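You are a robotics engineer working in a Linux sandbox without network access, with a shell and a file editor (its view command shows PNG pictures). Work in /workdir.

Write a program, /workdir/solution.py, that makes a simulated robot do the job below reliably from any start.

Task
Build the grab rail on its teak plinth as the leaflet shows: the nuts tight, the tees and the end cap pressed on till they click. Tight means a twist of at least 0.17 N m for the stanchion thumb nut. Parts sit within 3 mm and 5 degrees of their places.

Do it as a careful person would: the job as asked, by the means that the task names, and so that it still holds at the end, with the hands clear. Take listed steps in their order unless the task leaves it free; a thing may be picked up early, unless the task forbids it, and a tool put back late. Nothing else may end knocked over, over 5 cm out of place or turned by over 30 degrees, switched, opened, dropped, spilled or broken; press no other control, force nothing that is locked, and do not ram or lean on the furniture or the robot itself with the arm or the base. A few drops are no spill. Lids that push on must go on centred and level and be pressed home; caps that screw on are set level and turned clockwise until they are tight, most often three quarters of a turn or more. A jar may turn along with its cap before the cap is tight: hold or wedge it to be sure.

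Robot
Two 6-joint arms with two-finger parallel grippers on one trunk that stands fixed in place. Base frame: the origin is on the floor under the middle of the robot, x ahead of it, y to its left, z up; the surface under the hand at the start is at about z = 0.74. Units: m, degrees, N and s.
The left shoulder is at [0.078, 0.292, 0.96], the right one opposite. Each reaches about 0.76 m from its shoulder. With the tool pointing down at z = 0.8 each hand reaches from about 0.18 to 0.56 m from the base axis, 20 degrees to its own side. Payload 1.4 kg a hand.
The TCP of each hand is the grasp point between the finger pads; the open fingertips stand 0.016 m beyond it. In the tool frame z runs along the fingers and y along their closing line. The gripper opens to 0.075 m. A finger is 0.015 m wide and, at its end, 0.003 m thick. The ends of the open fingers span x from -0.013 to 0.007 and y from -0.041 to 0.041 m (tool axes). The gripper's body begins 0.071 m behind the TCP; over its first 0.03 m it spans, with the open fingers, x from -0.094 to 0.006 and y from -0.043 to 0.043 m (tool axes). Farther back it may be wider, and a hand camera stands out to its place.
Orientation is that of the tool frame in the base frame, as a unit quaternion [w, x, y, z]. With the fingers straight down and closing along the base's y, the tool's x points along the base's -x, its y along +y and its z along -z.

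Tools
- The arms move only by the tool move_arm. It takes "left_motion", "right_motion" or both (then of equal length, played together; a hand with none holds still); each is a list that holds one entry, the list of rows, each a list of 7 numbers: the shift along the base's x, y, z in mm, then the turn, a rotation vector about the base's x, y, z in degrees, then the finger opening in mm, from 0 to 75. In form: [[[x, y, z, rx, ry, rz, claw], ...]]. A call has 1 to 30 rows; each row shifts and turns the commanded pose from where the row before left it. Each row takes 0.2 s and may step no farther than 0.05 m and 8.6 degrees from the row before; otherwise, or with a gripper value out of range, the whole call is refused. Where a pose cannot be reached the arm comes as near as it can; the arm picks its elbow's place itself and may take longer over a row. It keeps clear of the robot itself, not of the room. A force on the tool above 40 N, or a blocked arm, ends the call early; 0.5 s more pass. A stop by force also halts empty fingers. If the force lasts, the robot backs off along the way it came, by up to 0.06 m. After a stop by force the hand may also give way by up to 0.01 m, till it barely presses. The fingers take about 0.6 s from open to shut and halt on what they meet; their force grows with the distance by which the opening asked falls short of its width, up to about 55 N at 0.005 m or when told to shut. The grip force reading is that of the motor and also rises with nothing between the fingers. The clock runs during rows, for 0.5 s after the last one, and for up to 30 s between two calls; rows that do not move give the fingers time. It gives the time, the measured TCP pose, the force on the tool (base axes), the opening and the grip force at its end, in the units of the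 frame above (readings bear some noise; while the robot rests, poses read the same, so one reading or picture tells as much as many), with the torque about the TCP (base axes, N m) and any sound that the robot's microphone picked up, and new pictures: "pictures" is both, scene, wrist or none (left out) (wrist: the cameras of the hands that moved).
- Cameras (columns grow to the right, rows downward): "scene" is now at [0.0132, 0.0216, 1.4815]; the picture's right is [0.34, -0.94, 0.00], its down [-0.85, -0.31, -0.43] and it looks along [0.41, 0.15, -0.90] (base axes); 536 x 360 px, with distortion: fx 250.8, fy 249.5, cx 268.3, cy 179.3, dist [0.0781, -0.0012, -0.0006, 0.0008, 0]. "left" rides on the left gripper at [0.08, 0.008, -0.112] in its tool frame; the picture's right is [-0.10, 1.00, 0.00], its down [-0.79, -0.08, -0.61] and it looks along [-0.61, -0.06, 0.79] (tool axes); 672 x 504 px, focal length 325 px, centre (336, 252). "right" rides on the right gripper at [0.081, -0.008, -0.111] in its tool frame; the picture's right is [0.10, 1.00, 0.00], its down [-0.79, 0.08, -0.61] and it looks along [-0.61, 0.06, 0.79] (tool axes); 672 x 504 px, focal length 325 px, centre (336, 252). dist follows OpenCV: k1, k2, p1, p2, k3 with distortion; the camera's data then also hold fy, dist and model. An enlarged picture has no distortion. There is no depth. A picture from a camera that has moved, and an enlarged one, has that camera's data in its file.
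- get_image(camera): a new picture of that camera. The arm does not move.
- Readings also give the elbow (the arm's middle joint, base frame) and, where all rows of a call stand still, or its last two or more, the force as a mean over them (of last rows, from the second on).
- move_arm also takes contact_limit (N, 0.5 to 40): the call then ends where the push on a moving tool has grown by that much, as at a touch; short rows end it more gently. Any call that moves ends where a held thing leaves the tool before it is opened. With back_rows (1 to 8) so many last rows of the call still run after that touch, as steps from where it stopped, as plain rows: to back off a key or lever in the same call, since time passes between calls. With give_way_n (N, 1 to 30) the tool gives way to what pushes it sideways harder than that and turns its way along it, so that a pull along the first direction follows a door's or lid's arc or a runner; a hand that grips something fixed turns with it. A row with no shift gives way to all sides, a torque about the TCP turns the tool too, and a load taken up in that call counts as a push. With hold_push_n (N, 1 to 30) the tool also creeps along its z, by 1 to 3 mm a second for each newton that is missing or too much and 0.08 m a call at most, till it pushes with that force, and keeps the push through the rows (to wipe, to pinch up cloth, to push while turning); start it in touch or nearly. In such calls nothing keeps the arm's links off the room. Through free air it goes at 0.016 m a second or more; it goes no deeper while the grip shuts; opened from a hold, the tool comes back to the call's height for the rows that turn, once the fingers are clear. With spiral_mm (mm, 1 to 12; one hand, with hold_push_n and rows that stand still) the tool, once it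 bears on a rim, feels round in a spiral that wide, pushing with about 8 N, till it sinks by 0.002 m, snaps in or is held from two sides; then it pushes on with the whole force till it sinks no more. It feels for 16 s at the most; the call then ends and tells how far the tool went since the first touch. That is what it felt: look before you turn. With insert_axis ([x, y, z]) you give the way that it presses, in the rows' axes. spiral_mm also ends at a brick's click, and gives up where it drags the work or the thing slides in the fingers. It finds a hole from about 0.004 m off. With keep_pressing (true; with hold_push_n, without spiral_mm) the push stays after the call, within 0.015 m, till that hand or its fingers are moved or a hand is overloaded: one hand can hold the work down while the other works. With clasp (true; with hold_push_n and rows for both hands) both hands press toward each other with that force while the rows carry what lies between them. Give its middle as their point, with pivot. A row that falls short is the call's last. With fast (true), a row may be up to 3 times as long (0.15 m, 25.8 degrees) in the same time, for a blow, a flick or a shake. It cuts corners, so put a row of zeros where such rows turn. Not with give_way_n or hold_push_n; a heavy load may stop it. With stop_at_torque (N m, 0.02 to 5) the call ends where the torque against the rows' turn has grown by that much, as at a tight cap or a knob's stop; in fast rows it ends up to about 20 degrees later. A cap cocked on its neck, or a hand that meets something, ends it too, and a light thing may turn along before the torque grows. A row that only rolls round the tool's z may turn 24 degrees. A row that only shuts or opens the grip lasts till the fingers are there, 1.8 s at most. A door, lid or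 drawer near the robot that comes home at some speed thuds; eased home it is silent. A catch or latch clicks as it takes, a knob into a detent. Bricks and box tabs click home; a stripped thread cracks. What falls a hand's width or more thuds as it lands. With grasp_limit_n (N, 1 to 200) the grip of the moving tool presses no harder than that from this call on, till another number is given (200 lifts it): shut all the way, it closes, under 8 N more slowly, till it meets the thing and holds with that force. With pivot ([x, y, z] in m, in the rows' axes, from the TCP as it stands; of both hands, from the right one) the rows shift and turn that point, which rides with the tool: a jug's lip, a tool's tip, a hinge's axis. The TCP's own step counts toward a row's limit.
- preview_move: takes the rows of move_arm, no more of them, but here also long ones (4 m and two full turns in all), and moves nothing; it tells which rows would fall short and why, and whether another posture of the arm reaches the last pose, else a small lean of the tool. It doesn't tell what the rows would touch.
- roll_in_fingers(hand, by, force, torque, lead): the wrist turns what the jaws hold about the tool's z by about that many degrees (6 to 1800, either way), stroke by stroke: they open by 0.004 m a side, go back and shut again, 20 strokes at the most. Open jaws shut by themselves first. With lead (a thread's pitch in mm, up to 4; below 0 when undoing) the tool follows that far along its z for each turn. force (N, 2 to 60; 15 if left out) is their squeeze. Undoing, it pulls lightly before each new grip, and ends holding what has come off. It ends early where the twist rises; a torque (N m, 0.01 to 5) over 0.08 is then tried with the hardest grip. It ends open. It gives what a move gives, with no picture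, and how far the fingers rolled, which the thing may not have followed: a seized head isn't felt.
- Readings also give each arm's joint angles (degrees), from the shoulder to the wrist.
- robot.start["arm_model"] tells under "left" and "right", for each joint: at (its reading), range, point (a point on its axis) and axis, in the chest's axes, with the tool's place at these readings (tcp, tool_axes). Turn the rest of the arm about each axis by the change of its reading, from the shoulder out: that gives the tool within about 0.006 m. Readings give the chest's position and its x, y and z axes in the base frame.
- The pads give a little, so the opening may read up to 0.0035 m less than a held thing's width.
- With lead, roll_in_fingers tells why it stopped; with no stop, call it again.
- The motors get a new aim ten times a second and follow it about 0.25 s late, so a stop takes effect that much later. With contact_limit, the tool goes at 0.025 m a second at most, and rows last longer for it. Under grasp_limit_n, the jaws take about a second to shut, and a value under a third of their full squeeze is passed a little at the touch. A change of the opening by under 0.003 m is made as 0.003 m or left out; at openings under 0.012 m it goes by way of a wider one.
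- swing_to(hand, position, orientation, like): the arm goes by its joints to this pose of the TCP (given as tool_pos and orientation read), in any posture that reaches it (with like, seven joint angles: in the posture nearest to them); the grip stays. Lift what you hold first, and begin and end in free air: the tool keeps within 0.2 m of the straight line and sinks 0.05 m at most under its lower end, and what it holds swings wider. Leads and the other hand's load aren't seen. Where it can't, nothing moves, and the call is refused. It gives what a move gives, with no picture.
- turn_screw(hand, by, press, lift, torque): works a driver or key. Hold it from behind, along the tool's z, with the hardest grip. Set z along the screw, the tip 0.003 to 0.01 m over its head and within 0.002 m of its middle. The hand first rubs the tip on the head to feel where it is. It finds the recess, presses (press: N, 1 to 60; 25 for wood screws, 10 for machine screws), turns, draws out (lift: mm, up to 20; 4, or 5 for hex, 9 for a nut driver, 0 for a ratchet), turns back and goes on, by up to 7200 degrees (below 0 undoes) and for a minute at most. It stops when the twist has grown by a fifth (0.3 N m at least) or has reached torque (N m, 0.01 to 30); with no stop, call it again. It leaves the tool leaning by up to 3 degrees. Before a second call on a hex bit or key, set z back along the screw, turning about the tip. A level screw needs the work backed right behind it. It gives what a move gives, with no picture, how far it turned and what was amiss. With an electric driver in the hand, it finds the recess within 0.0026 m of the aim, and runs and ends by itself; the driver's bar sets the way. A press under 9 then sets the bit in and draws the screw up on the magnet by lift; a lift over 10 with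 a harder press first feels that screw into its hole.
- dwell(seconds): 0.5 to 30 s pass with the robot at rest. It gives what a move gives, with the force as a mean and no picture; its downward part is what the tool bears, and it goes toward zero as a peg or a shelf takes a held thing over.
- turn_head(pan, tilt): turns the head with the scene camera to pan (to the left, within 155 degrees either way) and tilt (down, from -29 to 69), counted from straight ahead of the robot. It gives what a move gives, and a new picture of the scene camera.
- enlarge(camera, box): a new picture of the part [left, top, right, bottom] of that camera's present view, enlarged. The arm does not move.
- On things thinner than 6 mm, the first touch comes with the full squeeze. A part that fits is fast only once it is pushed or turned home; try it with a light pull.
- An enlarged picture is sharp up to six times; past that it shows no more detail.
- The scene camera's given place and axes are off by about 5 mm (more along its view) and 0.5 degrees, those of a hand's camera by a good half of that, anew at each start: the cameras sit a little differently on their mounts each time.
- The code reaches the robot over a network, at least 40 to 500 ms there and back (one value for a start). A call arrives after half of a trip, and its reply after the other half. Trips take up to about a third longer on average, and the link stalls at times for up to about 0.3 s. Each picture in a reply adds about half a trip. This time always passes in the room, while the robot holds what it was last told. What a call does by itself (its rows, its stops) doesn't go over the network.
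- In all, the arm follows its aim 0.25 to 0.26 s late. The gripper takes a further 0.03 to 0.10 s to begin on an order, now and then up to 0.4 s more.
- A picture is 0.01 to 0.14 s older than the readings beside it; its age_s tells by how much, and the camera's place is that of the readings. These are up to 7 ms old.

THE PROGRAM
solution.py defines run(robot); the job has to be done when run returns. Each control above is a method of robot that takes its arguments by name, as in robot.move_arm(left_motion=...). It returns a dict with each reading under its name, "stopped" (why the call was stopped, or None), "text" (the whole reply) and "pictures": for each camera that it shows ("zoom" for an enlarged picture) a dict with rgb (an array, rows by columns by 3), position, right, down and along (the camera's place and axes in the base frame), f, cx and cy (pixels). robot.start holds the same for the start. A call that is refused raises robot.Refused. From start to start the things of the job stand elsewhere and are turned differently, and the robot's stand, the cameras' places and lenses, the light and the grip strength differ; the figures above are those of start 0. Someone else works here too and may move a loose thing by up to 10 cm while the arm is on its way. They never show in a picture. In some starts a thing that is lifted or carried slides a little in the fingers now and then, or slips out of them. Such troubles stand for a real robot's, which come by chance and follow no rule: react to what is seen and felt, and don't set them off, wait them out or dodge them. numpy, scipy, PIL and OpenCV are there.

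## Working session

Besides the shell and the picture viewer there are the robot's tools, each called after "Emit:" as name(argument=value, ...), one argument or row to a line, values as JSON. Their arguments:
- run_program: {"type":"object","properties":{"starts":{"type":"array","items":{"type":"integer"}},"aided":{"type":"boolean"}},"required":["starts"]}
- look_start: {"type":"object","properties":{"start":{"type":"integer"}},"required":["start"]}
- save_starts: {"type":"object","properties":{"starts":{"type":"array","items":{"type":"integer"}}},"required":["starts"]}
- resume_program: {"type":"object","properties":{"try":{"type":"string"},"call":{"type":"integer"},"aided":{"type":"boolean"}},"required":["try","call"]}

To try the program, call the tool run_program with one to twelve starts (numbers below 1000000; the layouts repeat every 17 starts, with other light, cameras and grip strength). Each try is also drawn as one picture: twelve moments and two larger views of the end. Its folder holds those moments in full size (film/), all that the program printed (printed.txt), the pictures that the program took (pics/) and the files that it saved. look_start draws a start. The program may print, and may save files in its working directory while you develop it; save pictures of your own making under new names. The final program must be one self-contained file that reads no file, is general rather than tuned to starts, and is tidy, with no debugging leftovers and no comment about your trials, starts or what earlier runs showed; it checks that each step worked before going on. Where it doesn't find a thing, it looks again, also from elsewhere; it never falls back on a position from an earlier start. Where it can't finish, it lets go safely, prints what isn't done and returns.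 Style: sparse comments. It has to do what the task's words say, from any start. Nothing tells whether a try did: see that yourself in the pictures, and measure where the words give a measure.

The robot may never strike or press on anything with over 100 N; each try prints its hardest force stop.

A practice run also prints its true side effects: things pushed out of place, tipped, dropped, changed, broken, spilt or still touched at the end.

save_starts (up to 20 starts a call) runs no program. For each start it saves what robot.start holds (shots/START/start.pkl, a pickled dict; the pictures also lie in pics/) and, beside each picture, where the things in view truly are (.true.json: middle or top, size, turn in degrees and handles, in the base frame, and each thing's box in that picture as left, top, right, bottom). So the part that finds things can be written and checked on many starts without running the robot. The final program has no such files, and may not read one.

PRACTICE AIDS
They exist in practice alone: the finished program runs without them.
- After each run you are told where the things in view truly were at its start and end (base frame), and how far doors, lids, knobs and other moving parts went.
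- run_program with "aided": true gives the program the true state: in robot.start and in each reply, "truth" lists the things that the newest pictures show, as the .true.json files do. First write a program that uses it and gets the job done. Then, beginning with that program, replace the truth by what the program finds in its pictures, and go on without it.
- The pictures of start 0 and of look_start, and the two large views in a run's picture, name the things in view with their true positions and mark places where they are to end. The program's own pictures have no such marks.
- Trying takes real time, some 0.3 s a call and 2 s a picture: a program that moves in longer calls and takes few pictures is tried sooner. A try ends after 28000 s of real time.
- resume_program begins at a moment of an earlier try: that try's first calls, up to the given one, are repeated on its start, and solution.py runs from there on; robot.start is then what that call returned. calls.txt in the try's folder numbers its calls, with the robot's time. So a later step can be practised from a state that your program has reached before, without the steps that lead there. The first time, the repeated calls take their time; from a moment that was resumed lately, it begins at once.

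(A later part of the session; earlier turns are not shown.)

Emit:
run_program(
  starts=[1],
  aided=true,
)

```text
start 1: the program ran to its end; ended at 6 s after 5 calls; force stops 0; side effects: none; picture: runs/003_start1/film.png
truly, at the start (base frame, m): teak plinth middle [0.355, 0.025, 0.763], turned -90.0 degrees; stanchion pad middle [0.345, 0.222, 0.744], turned -91.0 degrees; rail stanchion middle [0.341, 0.292, 0.773], turned -84.0 degrees; stanchion pad middle [0.324, -0.204, 0.744], turned -103.0 degrees; rail stanchion middle [0.338, -0.282, 0.773], turned -93.0 degrees; leather grip middle [0.532, 0.015, 0.769], turned 176.0 degrees; grab rail tube middle [0.475, 0.027, 0.764], turned 176.0 degrees; tee fitting middle [0.57, 0.338, 0.755], turned 41.0 degrees; tee fitting middle [0.445, -0.162, 0.755], turned -105.0 degrees; stanchion thumb nut middle [0.445, 0.344, 0.747], turned -58.0 degrees; stanchion thumb nut middle [0.653, 0.214, 0.747], turned -174.0 degrees; stanchion thumb nut middle [0.565, -0.311, 0.747], turned 158.0 degrees; stanchion thumb nut middle [0.548, -0.124, 0.747], turned -65.0 degrees; rail end cap middle [0.442, -0.264, 0.753], turned 65.0 degrees; tube rest middle [0.504, 0.017, 0.755], turned -94.0 degrees; teal vinyl pleat middle [0.29, -0.418, 0.756], turned 0.0 degrees
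truly, at the end (base frame, m): teak plinth middle [0.355, 0.025, 0.763], turned -90.0 degrees; stanchion pad middle [0.345, 0.222, 0.744], turned -91.0 degrees; rail stanchion middle [0.341, 0.292, 0.773], turned -84.0 degrees; stanchion pad middle [0.324, -0.204, 0.744], turned -103.0 degrees; rail stanchion middle [0.338, -0.282, 0.773], turned -93.0 degrees; leather grip middle [0.532, 0.015, 0.769], turned 176.0 degrees; grab rail tube middle [0.475, 0.027, 0.764], turned 176.0 degrees; tee fitting middle [0.57, 0.338, 0.755], turned 41.0 degrees; tee fitting middle [0.445, -0.162, 0.755], turned -105.0 degrees; stanchion thumb nut middle [0.445, 0.344, 0.747], turned -58.0 degrees; stanchion thumb nut middle [0.653, 0.214, 0.747], turned -174.0 degrees; stanchion thumb nut middle [0.565, -0.311, 0.747], turned 158.0 degrees; stanchion thumb nut middle [0.548, -0.124, 0.747], turned -65.0 degrees; rail end cap middle [0.442, -0.264, 0.753], turned 65.0 degrees; teal vinyl pleat middle [0.29, -0.418, 0.756], turned 0.0 degrees; blue vinyl bolster middle [0.375, -0.418, 0.759], turned 0.0 degrees
time: 1.7
left_tool_pos: [0.2814, 0.2574, 1.0352]
left_orientation: [0.008, 0.001, 1.0, 0.004]
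left_ft_force: [3.5, -1.2, 1.8]
left_ft_torque: [0.02, -0.07, 0.04]
left_width: 0.075
left_gripper_force: 0.1
left_joint angles: [9.5, -0.3, 0.0, 92.1, 87.4, 90.7, 9.4]
left_elbow: [0.078, 0.2971, 1.224]
left hand out of reach, approached as far as the arm can: row 5 (row 5: joint 4 at its end (1 is at the shoulder); short by 0.019 m and 0.0 degrees)
right_tool_pos: [0.2818, -0.2586, 1.011]
right_orientation: [0.0, -0.002, 1.0, 0.003]
right_ft_force: [2.4, 1.6, 1.3]
right_ft_torque: [-0.01, -0.07, -0.04]
right_width: 0.075
right_gripper_force: 0.0
right_joint angles: [8.6, -0.4, 0.0, 98.0, 82.4, 89.6, 8.4]
right_elbow: [0.0779, -0.297, 1.2239]
left joints allow a turn about the tool's z of: [90.0, -70.0]
right joints allow a turn about the tool's z of: [110.0, -130.0]
chest position: [-0.0001, 0.0, 0.9599]
chest axes: [[1.0, 0.0, 0.0], [0.0, 1.0, 0.0], [0.0, 0.0, 1.0]]
head pan, tilt: [4.1, 61.2]
time: 3.8
left_tool_pos: [0.2813, 0.2575, 1.0352]
left_orientation: [0.008, 0.001, 1.0, 0.004]
left_ft_force: [3.1, -1.8, 2.0]
left_ft_torque: [0.03, -0.05, 0.04]
left_width: 0.075
left_gripper_force: 0.1
left_joint angles: [9.5, -0.3, 0.0, 92.1, 87.4, 90.7, 9.4]
left_elbow: [0.078, 0.2971, 1.224]
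right_tool_pos: [0.2815, -0.2593, 1.0113]
right_orientation: [0.0, -0.002, 1.0, 0.003]
right_ft_force: [2.2, 0.5, 0.2]
right_ft_torque: [0.0, -0.07, -0.04]
right_width: 0.075
right_gripper_force: 0.0
right_joint angles: [8.5, -0.5, 0.0, 98.0, 82.5, 89.7, 8.3]
right_elbow: [0.0779, -0.297, 1.2239]
chest position: [-0.0001, 0.0, 0.9599]
chest axes: [[1.0, 0.0, 0.0], [0.0, 1.0, 0.0], [0.0, 0.0, 1.0]]
head pan, tilt: [1.9, 50.0]
3.29 times; it has an f, cx and cy of its own (357, 536, 3)
3.25 times; it has an f, cx and cy of its own (357, 536, 3)
1.50 times; it has an f, cx and cy of its own (357, 536, 3)
```

```bash
cd /workdir; ls -R runs/003_start1; cat runs/003_start1/calls.txt
```

```text
runs/003_start1:
calls.txt
film
film.png
pics
printed.txt
solution.py

runs/003_start1/film:
00_0s.png
01_0s.png
02_2s.png
03_2s.png
04_2s.png
05_2s.png
06_4s.png
07_4s.png
08_4s.png
09_4s.png
10_6s.png
11_6s.png

runs/003_start1/pics:
000_left.json
000_left.png
000_right.json
000_right.png
000_scene.json
000_scene.png
001_left.json
001_left.png
001_right.json
001_right.png
001_scene.json
001_scene.png
002_scene.json
002_scene.png
003_zoom.json
003_zoom.png
004_zoom.json
004_zoom.png
005_zoom.json
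005_zoom.png
1 1.7 s move_arm
2 3.8 s turn_head
3 4.3 s enlarge
4 4.8 s enlarge
5 5.3 s enlarge
```

View /workdir/runs/003_start1/film.png

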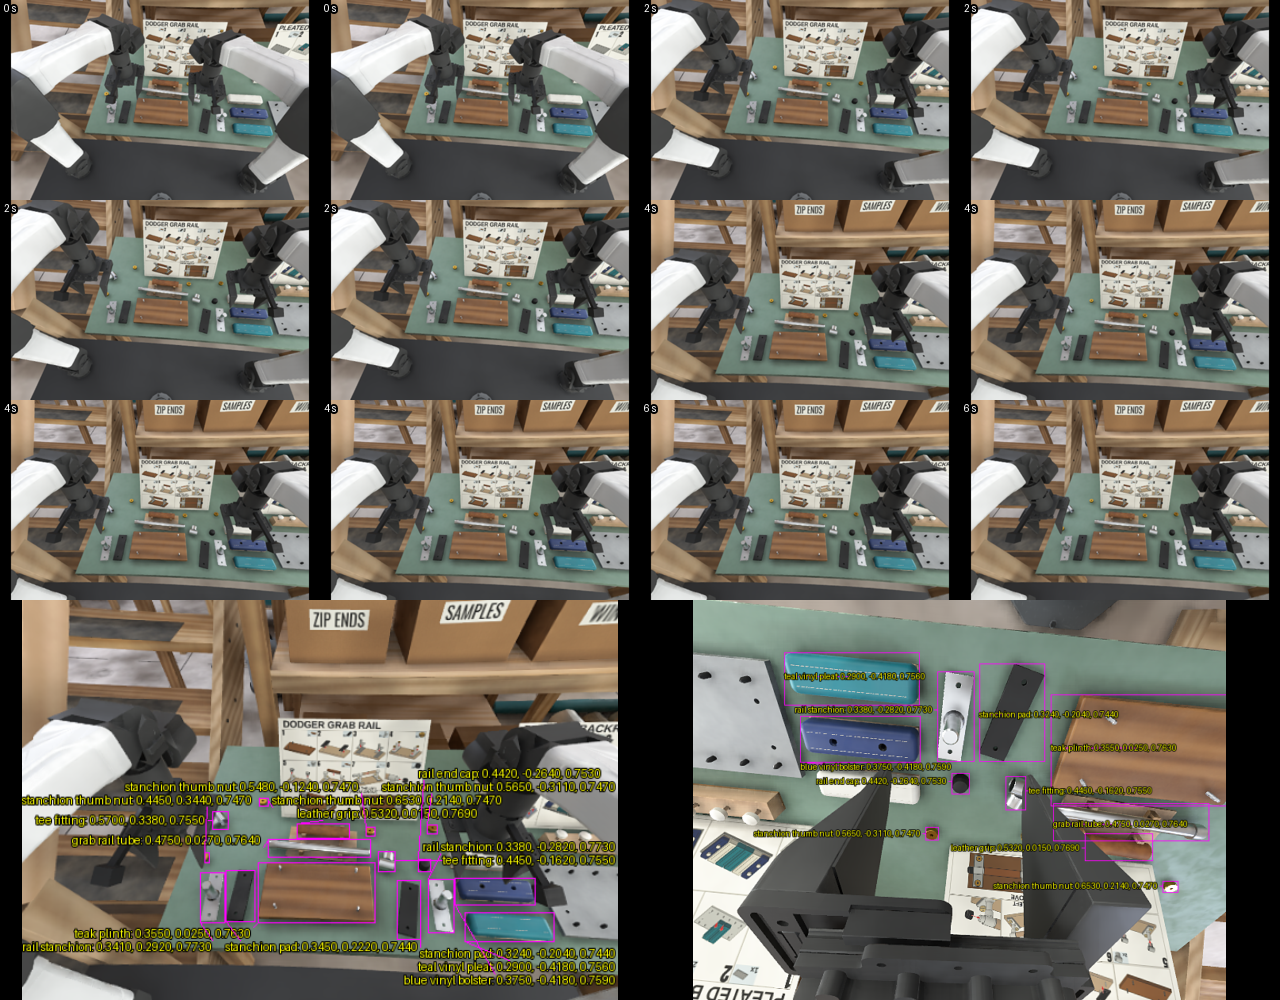

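```bash
cd /workdir; cat > solution.py <<'EOF'
import numpy as np
from PIL import Image
def run(robot):
    s=robot.start
    rows=[[-5,25,0,0,0,0,75]]*10
    rr=[[-5,-25,0,0,0,0,75]]*10
    r=robot.move_arm(left_motion=[rows],right_motion=[rr])
    r=robot.turn_head(pan=2,tilt=50)
    for i,b in enumerate([[226,104,376,204],[228,115,303,165],[298,115,373,165],[228,140,303,190],[298,140,373,190],[228,158,303,208],[298,158,373,208]]):
        r=robot.enlarge(camera='scene',box=b)
        print(r['text'], r['pictures']['zoom']['rgb'].shape)
EOF
```

```text
(no output)
```

Emit:
run_program(
  starts=[1],
)

```text
start 1: the program ran to its end; ended at 8 s after 9 calls; force stops 0; side effects: none; picture: runs/004_start1/film.png
truly, at the start (base frame, m): teak plinth middle [0.355, 0.025, 0.763], turned -90.0 degrees; stanchion pad middle [0.345, 0.222, 0.744], turned -91.0 degrees; rail stanchion middle [0.341, 0.292, 0.773], turned -84.0 degrees; stanchion pad middle [0.324, -0.204, 0.744], turned -103.0 degrees; rail stanchion middle [0.338, -0.282, 0.773], turned -93.0 degrees; leather grip middle [0.532, 0.015, 0.769], turned 176.0 degrees; grab rail tube middle [0.475, 0.027, 0.764], turned 176.0 degrees; tee fitting middle [0.57, 0.338, 0.755], turned 41.0 degrees; tee fitting middle [0.445, -0.162, 0.755], turned -105.0 degrees; stanchion thumb nut middle [0.445, 0.344, 0.747], turned -58.0 degrees; stanchion thumb nut middle [0.653, 0.214, 0.747], turned -174.0 degrees; stanchion thumb nut middle [0.565, -0.311, 0.747], turned 158.0 degrees; stanchion thumb nut middle [0.548, -0.124, 0.747], turned -65.0 degrees; rail end cap middle [0.442, -0.264, 0.753], turned 65.0 degrees; tube rest middle [0.504, 0.017, 0.755], turned -94.0 degrees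; teal vinyl pleat middle [0.29, -0.418, 0.756], turned 0.0 degrees
truly, at the end (base frame, m): teak plinth middle [0.355, 0.025, 0.763], turned -90.0 degrees; stanchion pad middle [0.345, 0.222, 0.744], turned -91.0 degrees; rail stanchion middle [0.341, 0.292, 0.773], turned -84.0 degrees; stanchion pad middle [0.324, -0.204, 0.744], turned -103.0 degrees; rail stanchion middle [0.338, -0.282, 0.773], turned -93.0 degrees; leather grip middle [0.532, 0.015, 0.769], turned 176.0 degrees; grab rail tube middle [0.475, 0.027, 0.764], turned 176.0 degrees; tee fitting middle [0.57, 0.338, 0.755], turned 41.0 degrees; tee fitting middle [0.445, -0.162, 0.755], turned -105.0 degrees; stanchion thumb nut middle [0.445, 0.344, 0.747], turned -58.0 degrees; stanchion thumb nut middle [0.653, 0.214, 0.747], turned -174.0 degrees; stanchion thumb nut middle [0.565, -0.311, 0.747], turned 158.0 degrees; stanchion thumb nut middle [0.548, -0.124, 0.747], turned -65.0 degrees; rail end cap middle [0.442, -0.264, 0.753], turned 65.0 degrees; teal vinyl pleat middle [0.29, -0.418, 0.756], turned 0.0 degrees; blue vinyl bolster middle [0.375, -0.418, 0.759], turned 0.0 degrees
3.58 times; it has an f, cx and cy of its own (357, 536, 3)
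7.15 times; it has an f, cx and cy of its own (357, 536, 3)
7.14 times; it has an f, cx and cy of its own (357, 536, 3)
7.13 times; it has an f, cx and cy of its own (357, 536, 3)
7.13 times; it has an f, cx and cy of its own (357, 536, 3)
7.11 times; it has an f, cx and cy of its own (357, 536, 3)
7.13 times; it has an f, cx and cy of its own (357, 536, 3)
```

```bash
cd /workdir; ls runs/004_start1/pics; python3 -c "
from PIL import Image
import glob
fs=sorted(glob.glob('runs/004_start1/pics/*zoom.png'))
ims=[Image.open(f) for f in fs]
W=Image.new('RGB',(1072,357*3))
for i,im in enumerate(ims[1:]): W.paste(im,((i%2)*536,(i//2)*357))
W=W.resize((1608,1606),Image.LANCZOS)
W.save('pics/leaf.png')
ims[0].resize((1608,1071),Image.LANCZOS).save('pics/leaf0.png')
"
```

```text
000_left.json
000_left.png
000_right.json
000_right.png
000_scene.json
000_scene.png
002_scene.json
002_scene.png
003_zoom.json
003_zoom.png
004_zoom.json
004_zoom.png
005_zoom.json
005_zoom.png
006_zoom.json
006_zoom.png
007_zoom.json
007_zoom.png
008_zoom.json
008_zoom.png
009_zoom.json
009_zoom.png
```

View /workdir/pics/leaf0.png

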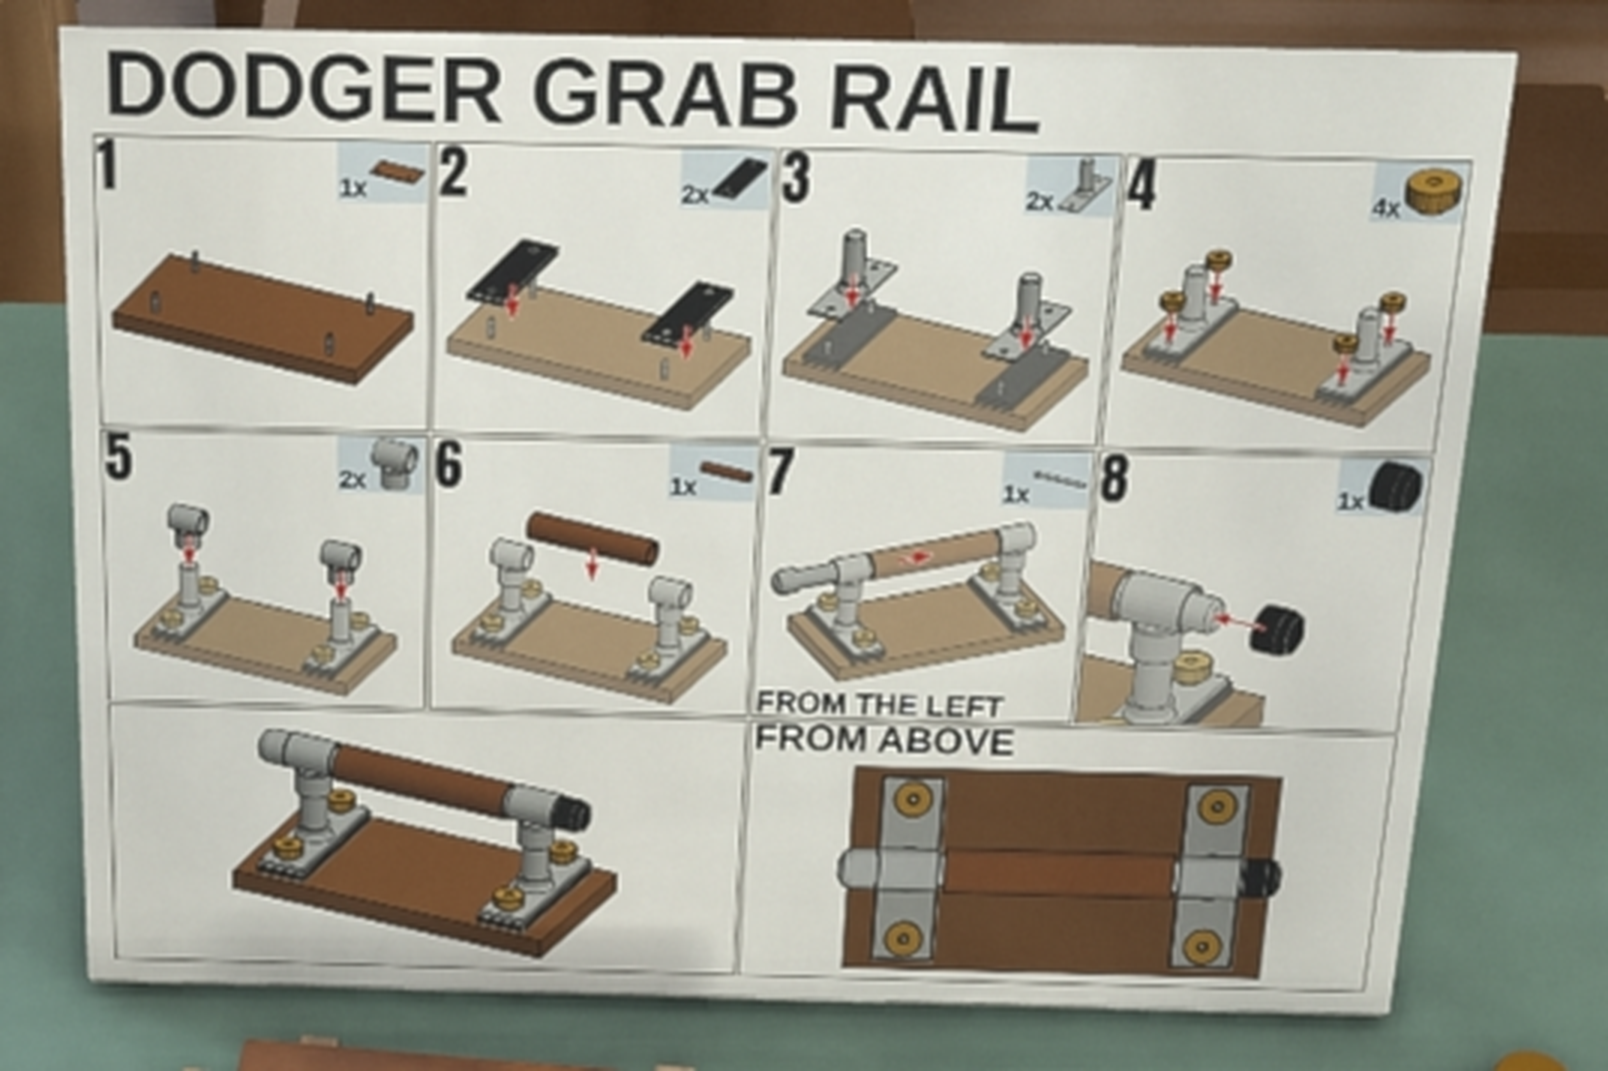

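View /workdir/pics/leaf.png

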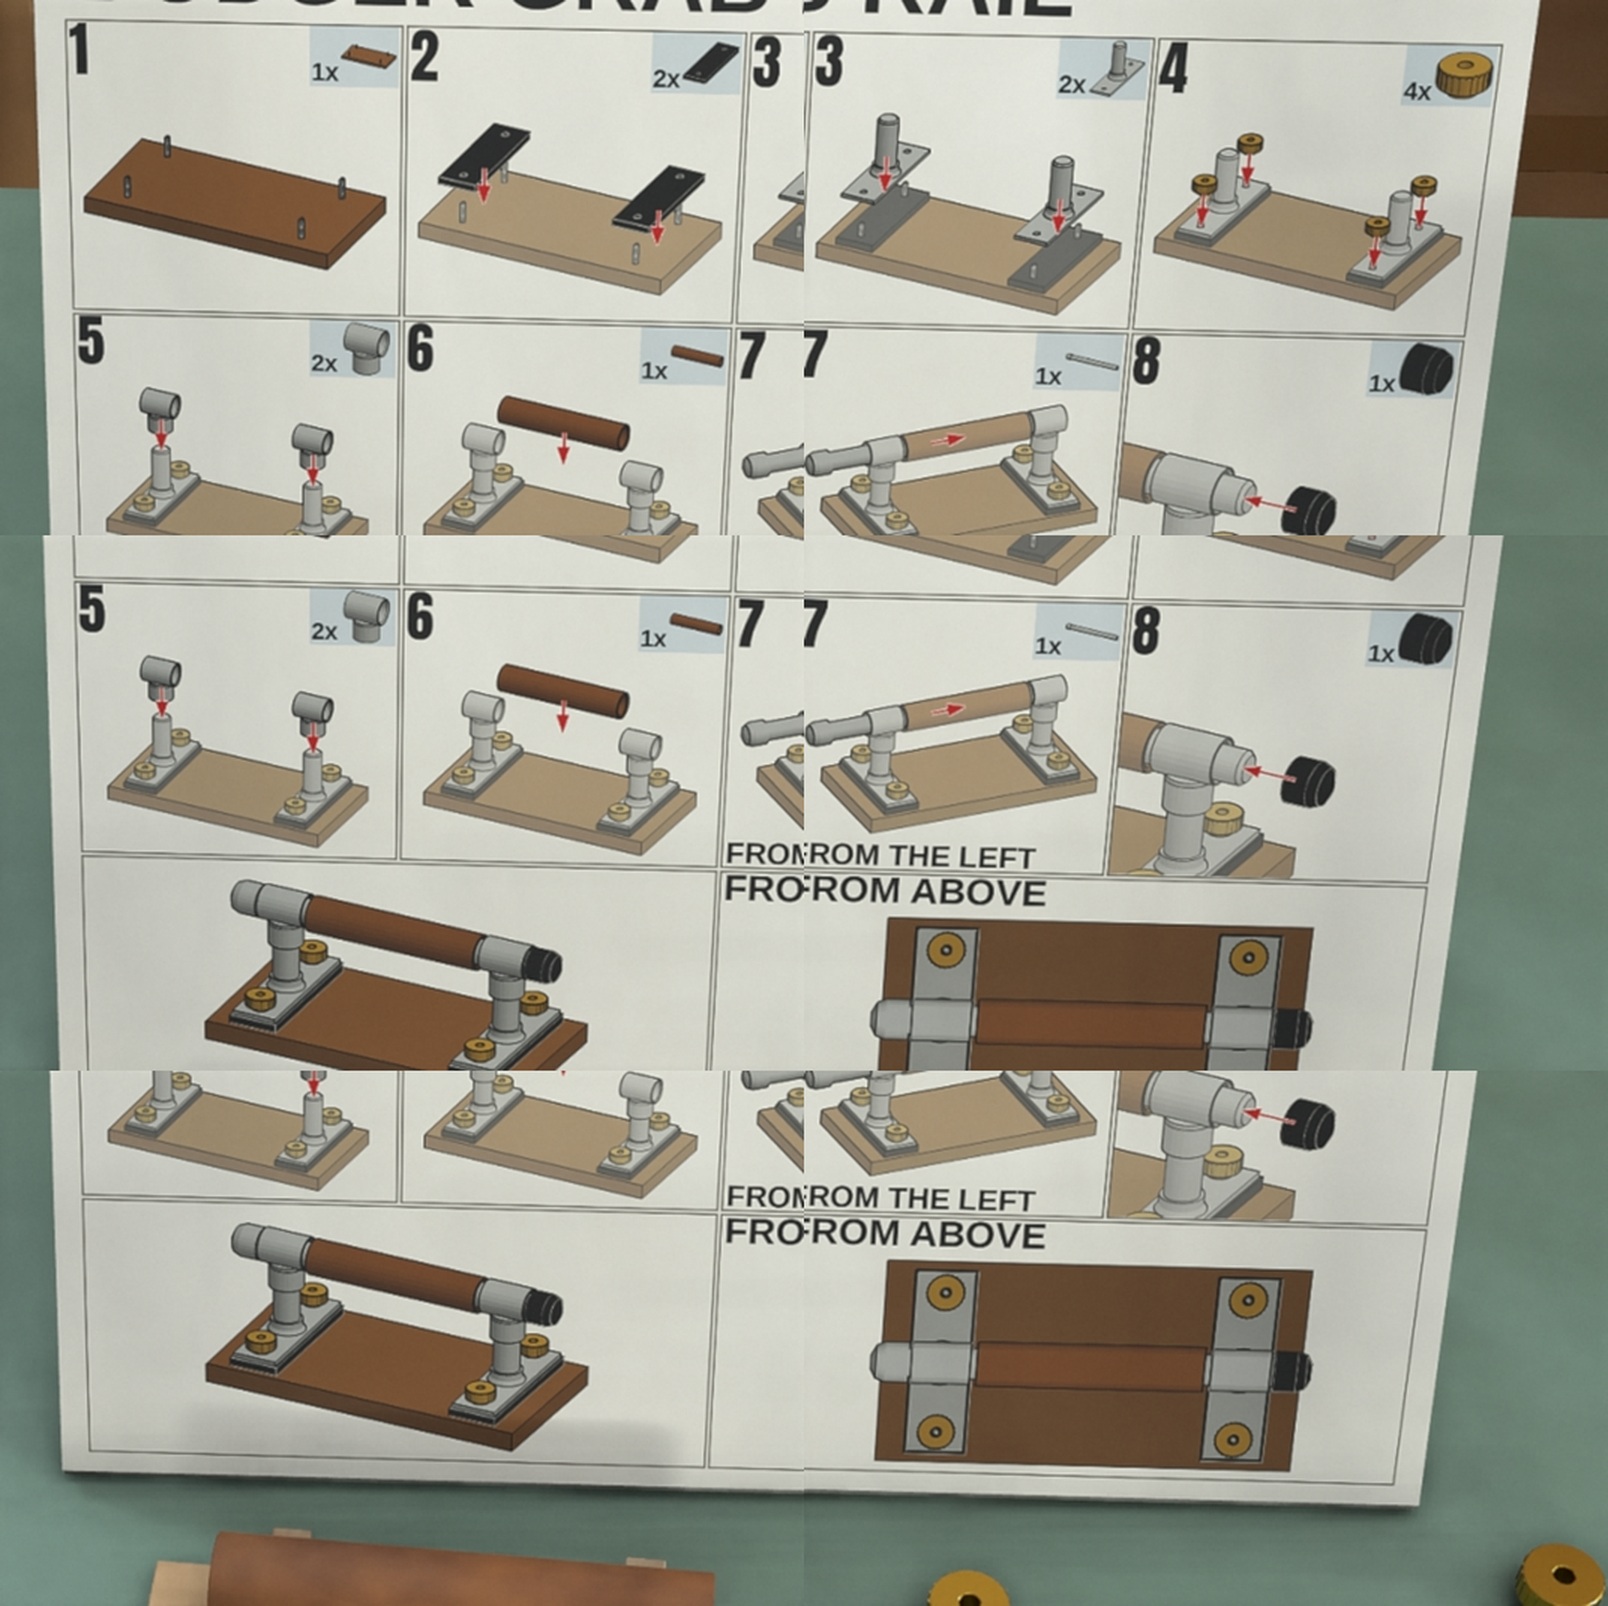

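```bash
cd /workdir
cat > solution.py <<'EOF'
import numpy as np, json
from PIL import Image
def proj(p,P):
    d=np.array(P)-p['position']
    return p['cx']+p['f']*(d@p['right'])/(d@p['along']), p['cy']+p['f']*(d@p['down'])/(d@p['along']), d@p['along']
def run(robot):
    s=robot.start
    rows=[[-5,32,0,0,0,0,75]]*10
    rr=[[-5,-32,0,0,0,0,75]]*10
    r=robot.move_arm(left_motion=[rows],right_motion=[rr])
    r=robot.turn_head(pan=2,tilt=58)
    p=r['pictures']['scene']
    print(json.dumps(r['truth'])[:3000])
    for P,w in [([0.355,0.025,0.763],0.34),([0.5,0.1,0.76],0.2),([0.5,-0.06,0.76],0.2),([0.34,0.26,0.76],0.25),([0.33,-0.24,0.76],0.25),([0.445,-0.21,0.755],0.2)]:
        u,v,d=proj(p,P); h=w/2*p['f']/d
        r=robot.enlarge(camera='scene',box=[int(u-h),int(v-h*2/3),int(u+h),int(v+h*2/3)])
        print(r['text'], r['pictures']['zoom']['rgb'].shape)
EOF
```

```text
(no output)
```

Emit:
run_program(
  starts=[1],
  aided=true,
)

```text
start 1: the program ran to its end; ended at 8 s after 8 calls; force stops 0; side effects: none; picture: runs/005_start1/film.png
truly, at the start (base frame, m): teak plinth middle [0.355, 0.025, 0.763], turned -90.0 degrees; stanchion pad middle [0.345, 0.222, 0.744], turned -91.0 degrees; rail stanchion middle [0.341, 0.292, 0.773], turned -84.0 degrees; stanchion pad middle [0.324, -0.204, 0.744], turned -103.0 degrees; rail stanchion middle [0.338, -0.282, 0.773], turned -93.0 degrees; leather grip middle [0.532, 0.015, 0.769], turned 176.0 degrees; grab rail tube middle [0.475, 0.027, 0.764], turned 176.0 degrees; tee fitting middle [0.57, 0.338, 0.755], turned 41.0 degrees; tee fitting middle [0.445, -0.162, 0.755], turned -105.0 degrees; stanchion thumb nut middle [0.445, 0.344, 0.747], turned -58.0 degrees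; stanchion thumb nut middle [0.653, 0.214, 0.747], turned -174.0 degrees; stanchion thumb nut middle [0.565, -0.311, 0.747], turned 158.0 degrees; stanchion thumb nut middle [0.548, -0.124, 0.747], turned -65.0 degrees; rail end cap middle [0.442, -0.264, 0.753], turned 65.0 degrees; tube rest middle [0.504, 0.017, 0.755], turned -94.0 degrees; teal vinyl pleat middle [0.29, -0.418, 0.756], turned 0.0 degrees
truly, at the end (base frame, m): teak plinth middle [0.355, 0.025, 0.763], turned -90.0 degrees; stanchion pad middle [0.345, 0.222, 0.744], turned -91.0 degrees; rail stanchion middle [0.341, 0.292, 0.773], turned -84.0 degrees; stanchion pad middle [0.324, -0.204, 0.744], turned -103.0 degrees; rail stanchion middle [0.338, -0.282, 0.773], turned -93.0 degrees; leather grip middle [0.532, 0.015, 0.769], turned 176.0 degrees; grab rail tube middle [0.475, 0.027, 0.764], turned 176.0 degrees; tee fitting middle [0.57, 0.338, 0.755], turned 41.0 degrees; tee fitting middle [0.445, -0.162, 0.755], turned -105.0 degrees; stanchion thumb nut middle [0.445, 0.344, 0.747], turned -58.0 degrees; stanchion thumb nut middle [0.653, 0.214, 0.747], turned -174.0 degrees; stanchion thumb nut middle [0.565, -0.311, 0.747], turned 158.0 degrees; stanchion thumb nut middle [0.548, -0.124, 0.747], turned -65.0 degrees; rail end cap middle [0.442, -0.264, 0.753], turned 65.0 degrees; teal vinyl pleat middle [0.29, -0.418, 0.756], turned 0.0 degrees; blue vinyl bolster middle [0.375, -0.418, 0.759], turned 0.0 degrees
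ze": [0.042, 0.132, 0.008], "yaw": -91.0, "tilt": 0, "foot_top_z": [0.74, 0.748]}, {"name": "rail stanchion", "centre": [0.341, 0.292, 0.773], "size": [0.038, 0.128, 0.066], "yaw": -84.0, "tilt": 0, "foot_top_z": [0.74, 0.806]}, {"name": "stanchion pad", "centre": [0.324, -0.204, 0.744], "size": [0.042, 0.132, 0.008], "yaw": -103.0, "tilt": 0, "foot_top_z": [0.74, 0.748]}, {"name": "rail stanchion", "centre": [0.338, -0.282, 0.773], "size": [0.038, 0.128, 0.066], "yaw": -93.0, "tilt": 0, "foot_top_z": [0.74, 0.806]}, {"name": "leather grip", "centre": [0.532, 0.015, 0.769], "size": [0.032, 0.032, 0.152], "yaw": 176.0, "tilt": 90, "foot_top_z": [0.752, 0.786]}, {"name": "grab rail tube", "centre": [0.475, 0.027, 0.764], "size": [0.029, 0.029, 0.285], "yaw": 176.0, "tilt": 90, "foot_top_z": [0.748, 0.78]}, {"name": "tee fitting", "centre": [0.57, 0.338, 0.755], "size": [0.04, 0.03, 0.05], "yaw": 41.0, "tilt": 90, "foot_top_z": [0.74, 0.77]}, {"name": "tee fitting", "centre": [0.445, -0.162, 0.755], "size": [0.04, 0.03, 0.05], "yaw": -105.0, "tilt": 90, "foot_top_z": [0.74, 0.77]}, {"name": "stanchion thumb nut", "centre": [0.445, 0.344, 0.747], "size": [0.025, 0.025, 0.014], "yaw": -58.0, "tilt": 0, "foot_top_z": [0.74, 0.754]}, {"name": "stanchion thumb nut", "centre": [0.653, 0.214, 0.747], "size": [0.025, 0.025, 0.014], "yaw": -174.0, "tilt": 0, "foot_top_z": [0.74, 0.754]}, {"name": "stanchion thumb nut", "centre": [0.565, -0.311, 0.747], "size": [0.025, 0.025, 0.014], "yaw": 158.0, "tilt": 0, "foot_top_z": [0.74, 0.754]}, {"name": "stanchion thumb nut", "centre": [0.548, -0.124, 0.747], "size": [0.025, 0.025, 0.014], "yaw": -65.0, "tilt": 0, "foot_top_z": [0.74, 0.754]}, {"name": "rail end cap", "centre": [0.442, -0.264, 0.753], "size": [0.029, 0.029, 0.026], "yaw": 65.0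, "tilt": 0, "foot_top_z": [0.74, 0.765]}, {"name": "teal vinyl pleat", "centre": [0.29, -0.418, 0.756], "size": [0.049, 0.17, 0.032], "yaw": 0.0, "tilt": 0, "foot_top_z": [0.74, 0.772]}, {"name": "blue vinyl bolster", "centre": [0.375, -0.418, 0.759], "size": [0.049, 0.17, 0.038], "yaw": 0.0, "tilt": 0, "foot_top_z": [0.74, 0.778]}]
4.64 times; it has an f, cx and cy of its own (357, 536, 3)
8.67 times; it has an f, cx and cy of its own (357, 536, 3)
8.68 times; it has an f, cx and cy of its own (357, 536, 3)
6.27 times; it has an f, cx and cy of its own (357, 536, 3)
6.15 times; it has an f, cx and cy of its own (357, 536, 3)
8.29 times; it has an f, cx and cy of its own (357, 536, 3)
```

```bash
cd /workdir; cat > mont.py <<'EOF'
import sys,glob
from PIL import Image, ImageDraw
def mont(fs,out,cols=2,scale=1.0):
    ims=[Image.open(f).convert('RGB') for f in fs]
    w=max(i.width for i in ims);h=max(i.height for i in ims)
    rows=(len(ims)+cols-1)//cols
    W=Image.new('RGB',(w*cols,h*rows))
    for i,im in enumerate(ims):
        W.paste(im,((i%cols)*w,(i//cols)*h))
        ImageDraw.Draw(W).text(((i%cols)*w+3,(i//cols)*h+3),fs[i].split('/')[-1],fill=(255,0,0))
    if scale!=1: W=W.resize((int(W.width*scale),int(W.height*scale)),Image.LANCZOS)
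    W.save(out)
if __name__=='__main__':
    mont(sys.argv[4:],sys.argv[1],int(sys.argv[2]),float(sys.argv[3]))
EOF
python3 mont.py pics/m.png 2 1.4 runs/005_start1/pics/*zoom.png; cat runs/005_start1/pics/003_zoom.json; head -c 1500 runs/005_start1/printed.txt
```

```text
{"position": [0.0248, 0.0022, 1.489], "right": [0.0342, -0.9994, -0.0002], "down": [-0.847, -0.0289, -0.5308], "along": [0.5305, 0.0183, -0.8475], "f": 1248.1, "cx": 287.9, "cy": 15.3, "age_s": 0.075}[{"name": "teak plinth", "centre": [0.355, 0.025, 0.763], "size": [0.28, 0.144, 0.046], "yaw": -90.0, "tilt": 0, "foot_top_z": [0.74, 0.786]}, {"name": "stanchion pad", "centre": [0.345, 0.222, 0.744], "size": [0.042, 0.132, 0.008], "yaw": -91.0, "tilt": 0, "foot_top_z": [0.74, 0.748]}, {"name": "rail stanchion", "centre": [0.341, 0.292, 0.773], "size": [0.038, 0.128, 0.066], "yaw": -84.0, "tilt": 0, "foot_top_z": [0.74, 0.806]}, {"name": "stanchion pad", "centre": [0.324, -0.204, 0.744], "size": [0.042, 0.132, 0.008], "yaw": -103.0, "tilt": 0, "foot_top_z": [0.74, 0.748]}, {"name": "rail stanchion", "centre": [0.338, -0.282, 0.773], "size": [0.038, 0.128, 0.066], "yaw": -93.0, "tilt": 0, "foot_top_z": [0.74, 0.806]}, {"name": "leather grip", "centre": [0.532, 0.015, 0.769], "size": [0.032, 0.032, 0.152], "yaw": 176.0, "tilt": 90, "foot_top_z": [0.752, 0.786]}, {"name": "grab rail tube", "centre": [0.475, 0.027, 0.764], "size": [0.029, 0.029, 0.285], "yaw": 176.0, "tilt": 90, "foot_top_z": [0.748, 0.78]}, {"name": "tee fitting", "centre": [0.57, 0.338, 0.755], "size": [0.04, 0.03, 0.05], "yaw": 41.0, "tilt": 90, "foot_top_z": [0.74, 0.77]}, {"name": "tee fitting", "centre": [0.445, -0.162, 0.755], "size": [0.04, 0.03, 0.05], "yaw": -105.0, "tilt": 90, "foot_top_z": [0.74, 0.77]}, {"name": "stanchion thumb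 nut", "centre": [0.445, 0.344, 0.747], "size": [0.025, 0.025, 0.014], "yaw": -58.0, "tilt": 0, "foot_top_z": [0.74, 0.754]}, {"name": "stanchion thumb nut", "centre": [0.653
```

View /workdir/pics/m.png

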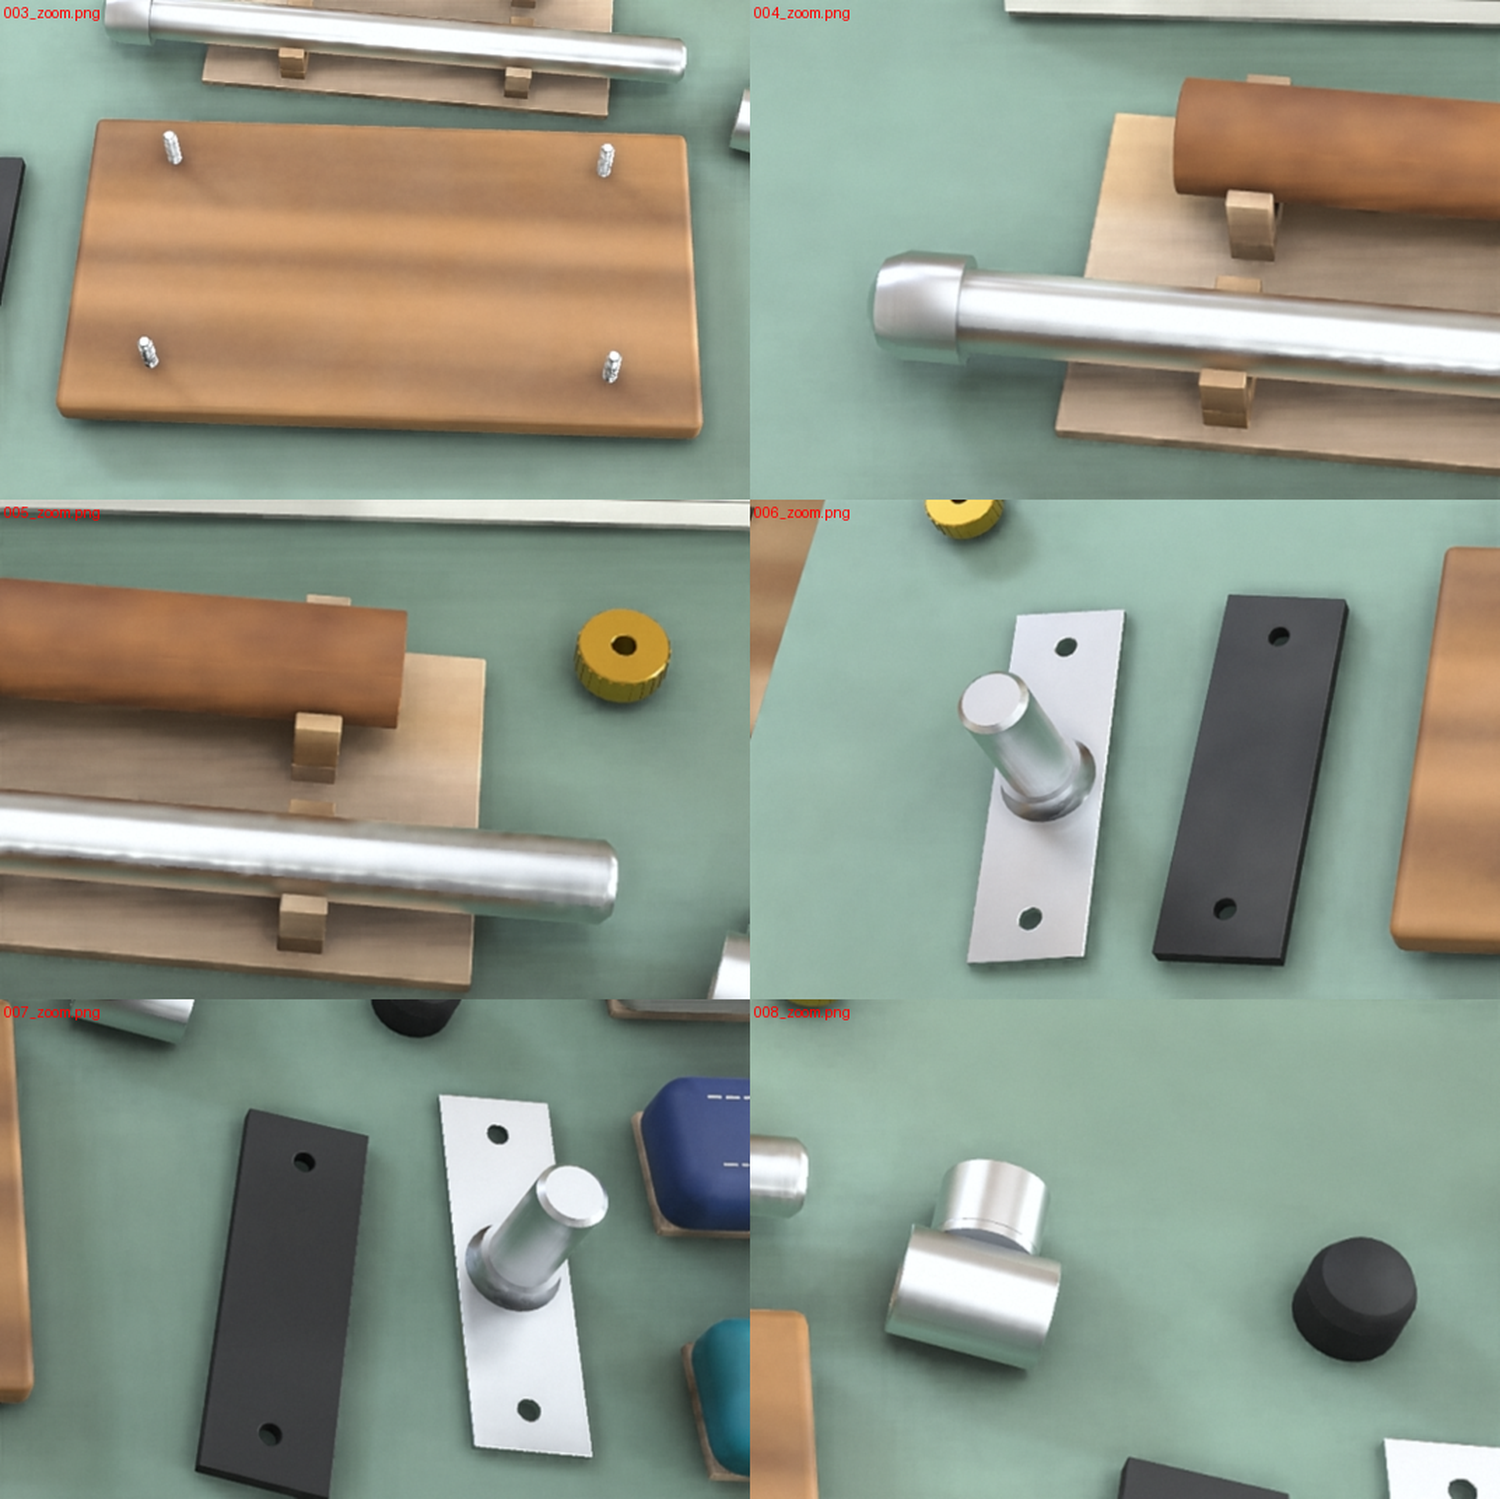

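```bash
cd /workdir; python3 mont.py pics/m.png 4 0.75 $(for i in 0 2 3 4 5 6 7 8 9 10 11 12 13 14 15 16; do echo shots/$i/pics/000_scene.png; done); python3 -c "
import pickle
for s in range(17):
    d=pickle.load(open(f'shots/{s}/start.pkl','rb'))
    p=d['pictures']
    print(s,d['left_tool_pos'],d['right_tool_pos'],d['chest position'],d['head pan, tilt'],p['scene']['position'],p['scene']['f'],p['scene']['rgb'].shape,p['left']['f'],p['left']['rgb'].shape, 'dist' in p['left'],'dist' in p['scene'])
"; python3 -c "import cv2,scipy,numpy;print(cv2.__version__,scipy.__version__,numpy.__version__)"; pip list 2>/dev/null; which gcc g++
```

```text
0 [0.2795, 0.1817, 1.0034] [0.2727, -0.0248, 0.9633] [0.0, 0.0001, 0.9601] [20.0, 64.4] [0.0132 0.0216 1.4815] 250.8 (360, 536, 3) 325.2 (504, 672, 3) False True
1 [0.2996, 0.1498, 0.995] [0.3038, -0.1347, 0.9631] [-0.0001, 0.0, 0.9599] [4.1, 61.2] [0.0209 0.0048 1.4851] 269.1 (360, 536, 3) 325.2 (504, 672, 3) False True
2 [0.2822, 0.1815, 1.0186] [0.322, -0.0864, 0.9637] [0.0001, 0.0001, 0.9602] [23.6, 64.1] [0.0121 0.0255 1.4818] 234.5 (360, 536, 3) 325.2 (504, 672, 3) False True
3 [0.4644, 0.4517, 1.3035] [0.3148, -0.109, 0.9924] [0.0001, -0.0002, 0.9601] [1.6, 61.7] [0.0203 0.0016 1.4845] 266.5 (360, 536, 3) 325.2 (504, 672, 3) False True
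4 [0.3223, 0.2292, 0.9628] [0.2631, -0.077, 0.9843] [0.0001, -0.0001, 0.96] [18.8, 66.4] [0.0112 0.0195 1.4793] 248.5 (360, 536, 3) 325.2 (504, 672, 3) False True
5 [0.329, 0.2106, 0.9622] [0.2971, -0.4067, 0.9624] [-0.0001, -0.0, 0.9599] [19.7, 66.2] [0.011  0.0204 1.4794] 227.6 (360, 536, 3) 325.2 (504, 672, 3) False True
6 [0.2752, 0.1887, 1.0179] [0.3064, -0.1244, 0.9637] [0.0, -0.0002, 0.96] [13.8, 66.2] [0.0128 0.0144 1.4795] 201.6 (360, 536, 3) 325.2 (504, 672, 3) False True
7 [0.3134, 0.112, 0.9637] [0.2567, -0.4729, 0.9985] [0.0001, 0.0002, 0.9599] [0.8, 66.1] [1.4800e-02 8.0000e-04 1.4797e+00] 208.3 (360, 536, 3) 325.2 (504, 672, 3) False True
8 [0.3071, 0.1311, 0.9629] [0.306, -0.131, 0.9922] [-0.0001, 0.0, 0.9599] [7.2, 64.8] [0.016  0.0077 1.481 ] 213.8 (360, 536, 3) 325.2 (504, 672, 3) False True
9 [0.3394, 0.2032, 0.9632] [0.3065, -0.1272, 0.9633] [-0.0001, 0.0002, 0.9602] [21.9, 67.3] [0.0088 0.0221 1.4783] 231.4 (360, 536, 3) 325.2 (504, 672, 3) False True
10 [0.3422, 0.2966, 0.9639] [0.2936, -0.4113, 0.9604] [-0.0, -0.0002, 0.96] [12.6, 61.0] [0.0196 0.0147 1.4853] 266.5 (360, 536, 3) 325.2 (504, 672, 3) False True
11 [0.3142, 0.2374, 1.0224] [0.2726, -0.029, 0.9638] [0.0001, 0.0001, 0.9599] [16.2, 66.7] [0.0116 0.0167 1.479 ] 220.3 (360, 536, 3) 325.2 (504, 672, 3) False True
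12 [0.3, 0.1465, 0.963] [0.2566, -0.0894, 1.0197] [0.0001, 0.0001, 0.96] [4.1, 60.3] [0.0219 0.0049 1.4862] 225.2 (360, 536, 3) 325.2 (504, 672, 3) False True
13 [0.3612, 0.2499, 0.9631] [0.3215, -0.0951, 0.9635] [-0.0002, 0.0, 0.96] [13.9, 67.3] [0.0114 0.0142 1.4783] 271.8 (360, 536, 3) 325.2 (504, 672, 3) False True
14 [0.2965, 0.2614, 0.962] [0.2626, -0.0697, 0.9934] [-0.0001, -0.0001, 0.96] [15.7, 62.9] [0.0164 0.0175 1.4831] 268.4 (360, 536, 3) 325.2 (504, 672, 3) False True
15 [0.3204, 0.2304, 0.9637] [0.2932, -0.4156, 0.9872] [0.0001, 0.0001, 0.9601] [31.4, 60.6] [0.0119 0.0354 1.4859] 235.7 (360, 536, 3) 325.2 (504, 672, 3) False True
16 [0.3143, 0.1105, 0.9635] [0.3398, -0.2519, 0.9627] [-0.0, 0.0001, 0.9601] [-1.6, 61.1] [ 0.021  -0.0018  1.4852] 270.2 (360, 536, 3) 325.2 (504, 672, 3) False True
4.12.0 1.16.1 2.3.5which: no gcc in (/usr/local/sbin:/usr/local/bin:/usr/sbin:/usr/bin:/sbin:/bin)
which: no g++ in (/usr/local/sbin:/usr/local/bin:/usr/sbin:/usr/bin:/sbin:/bin)
```

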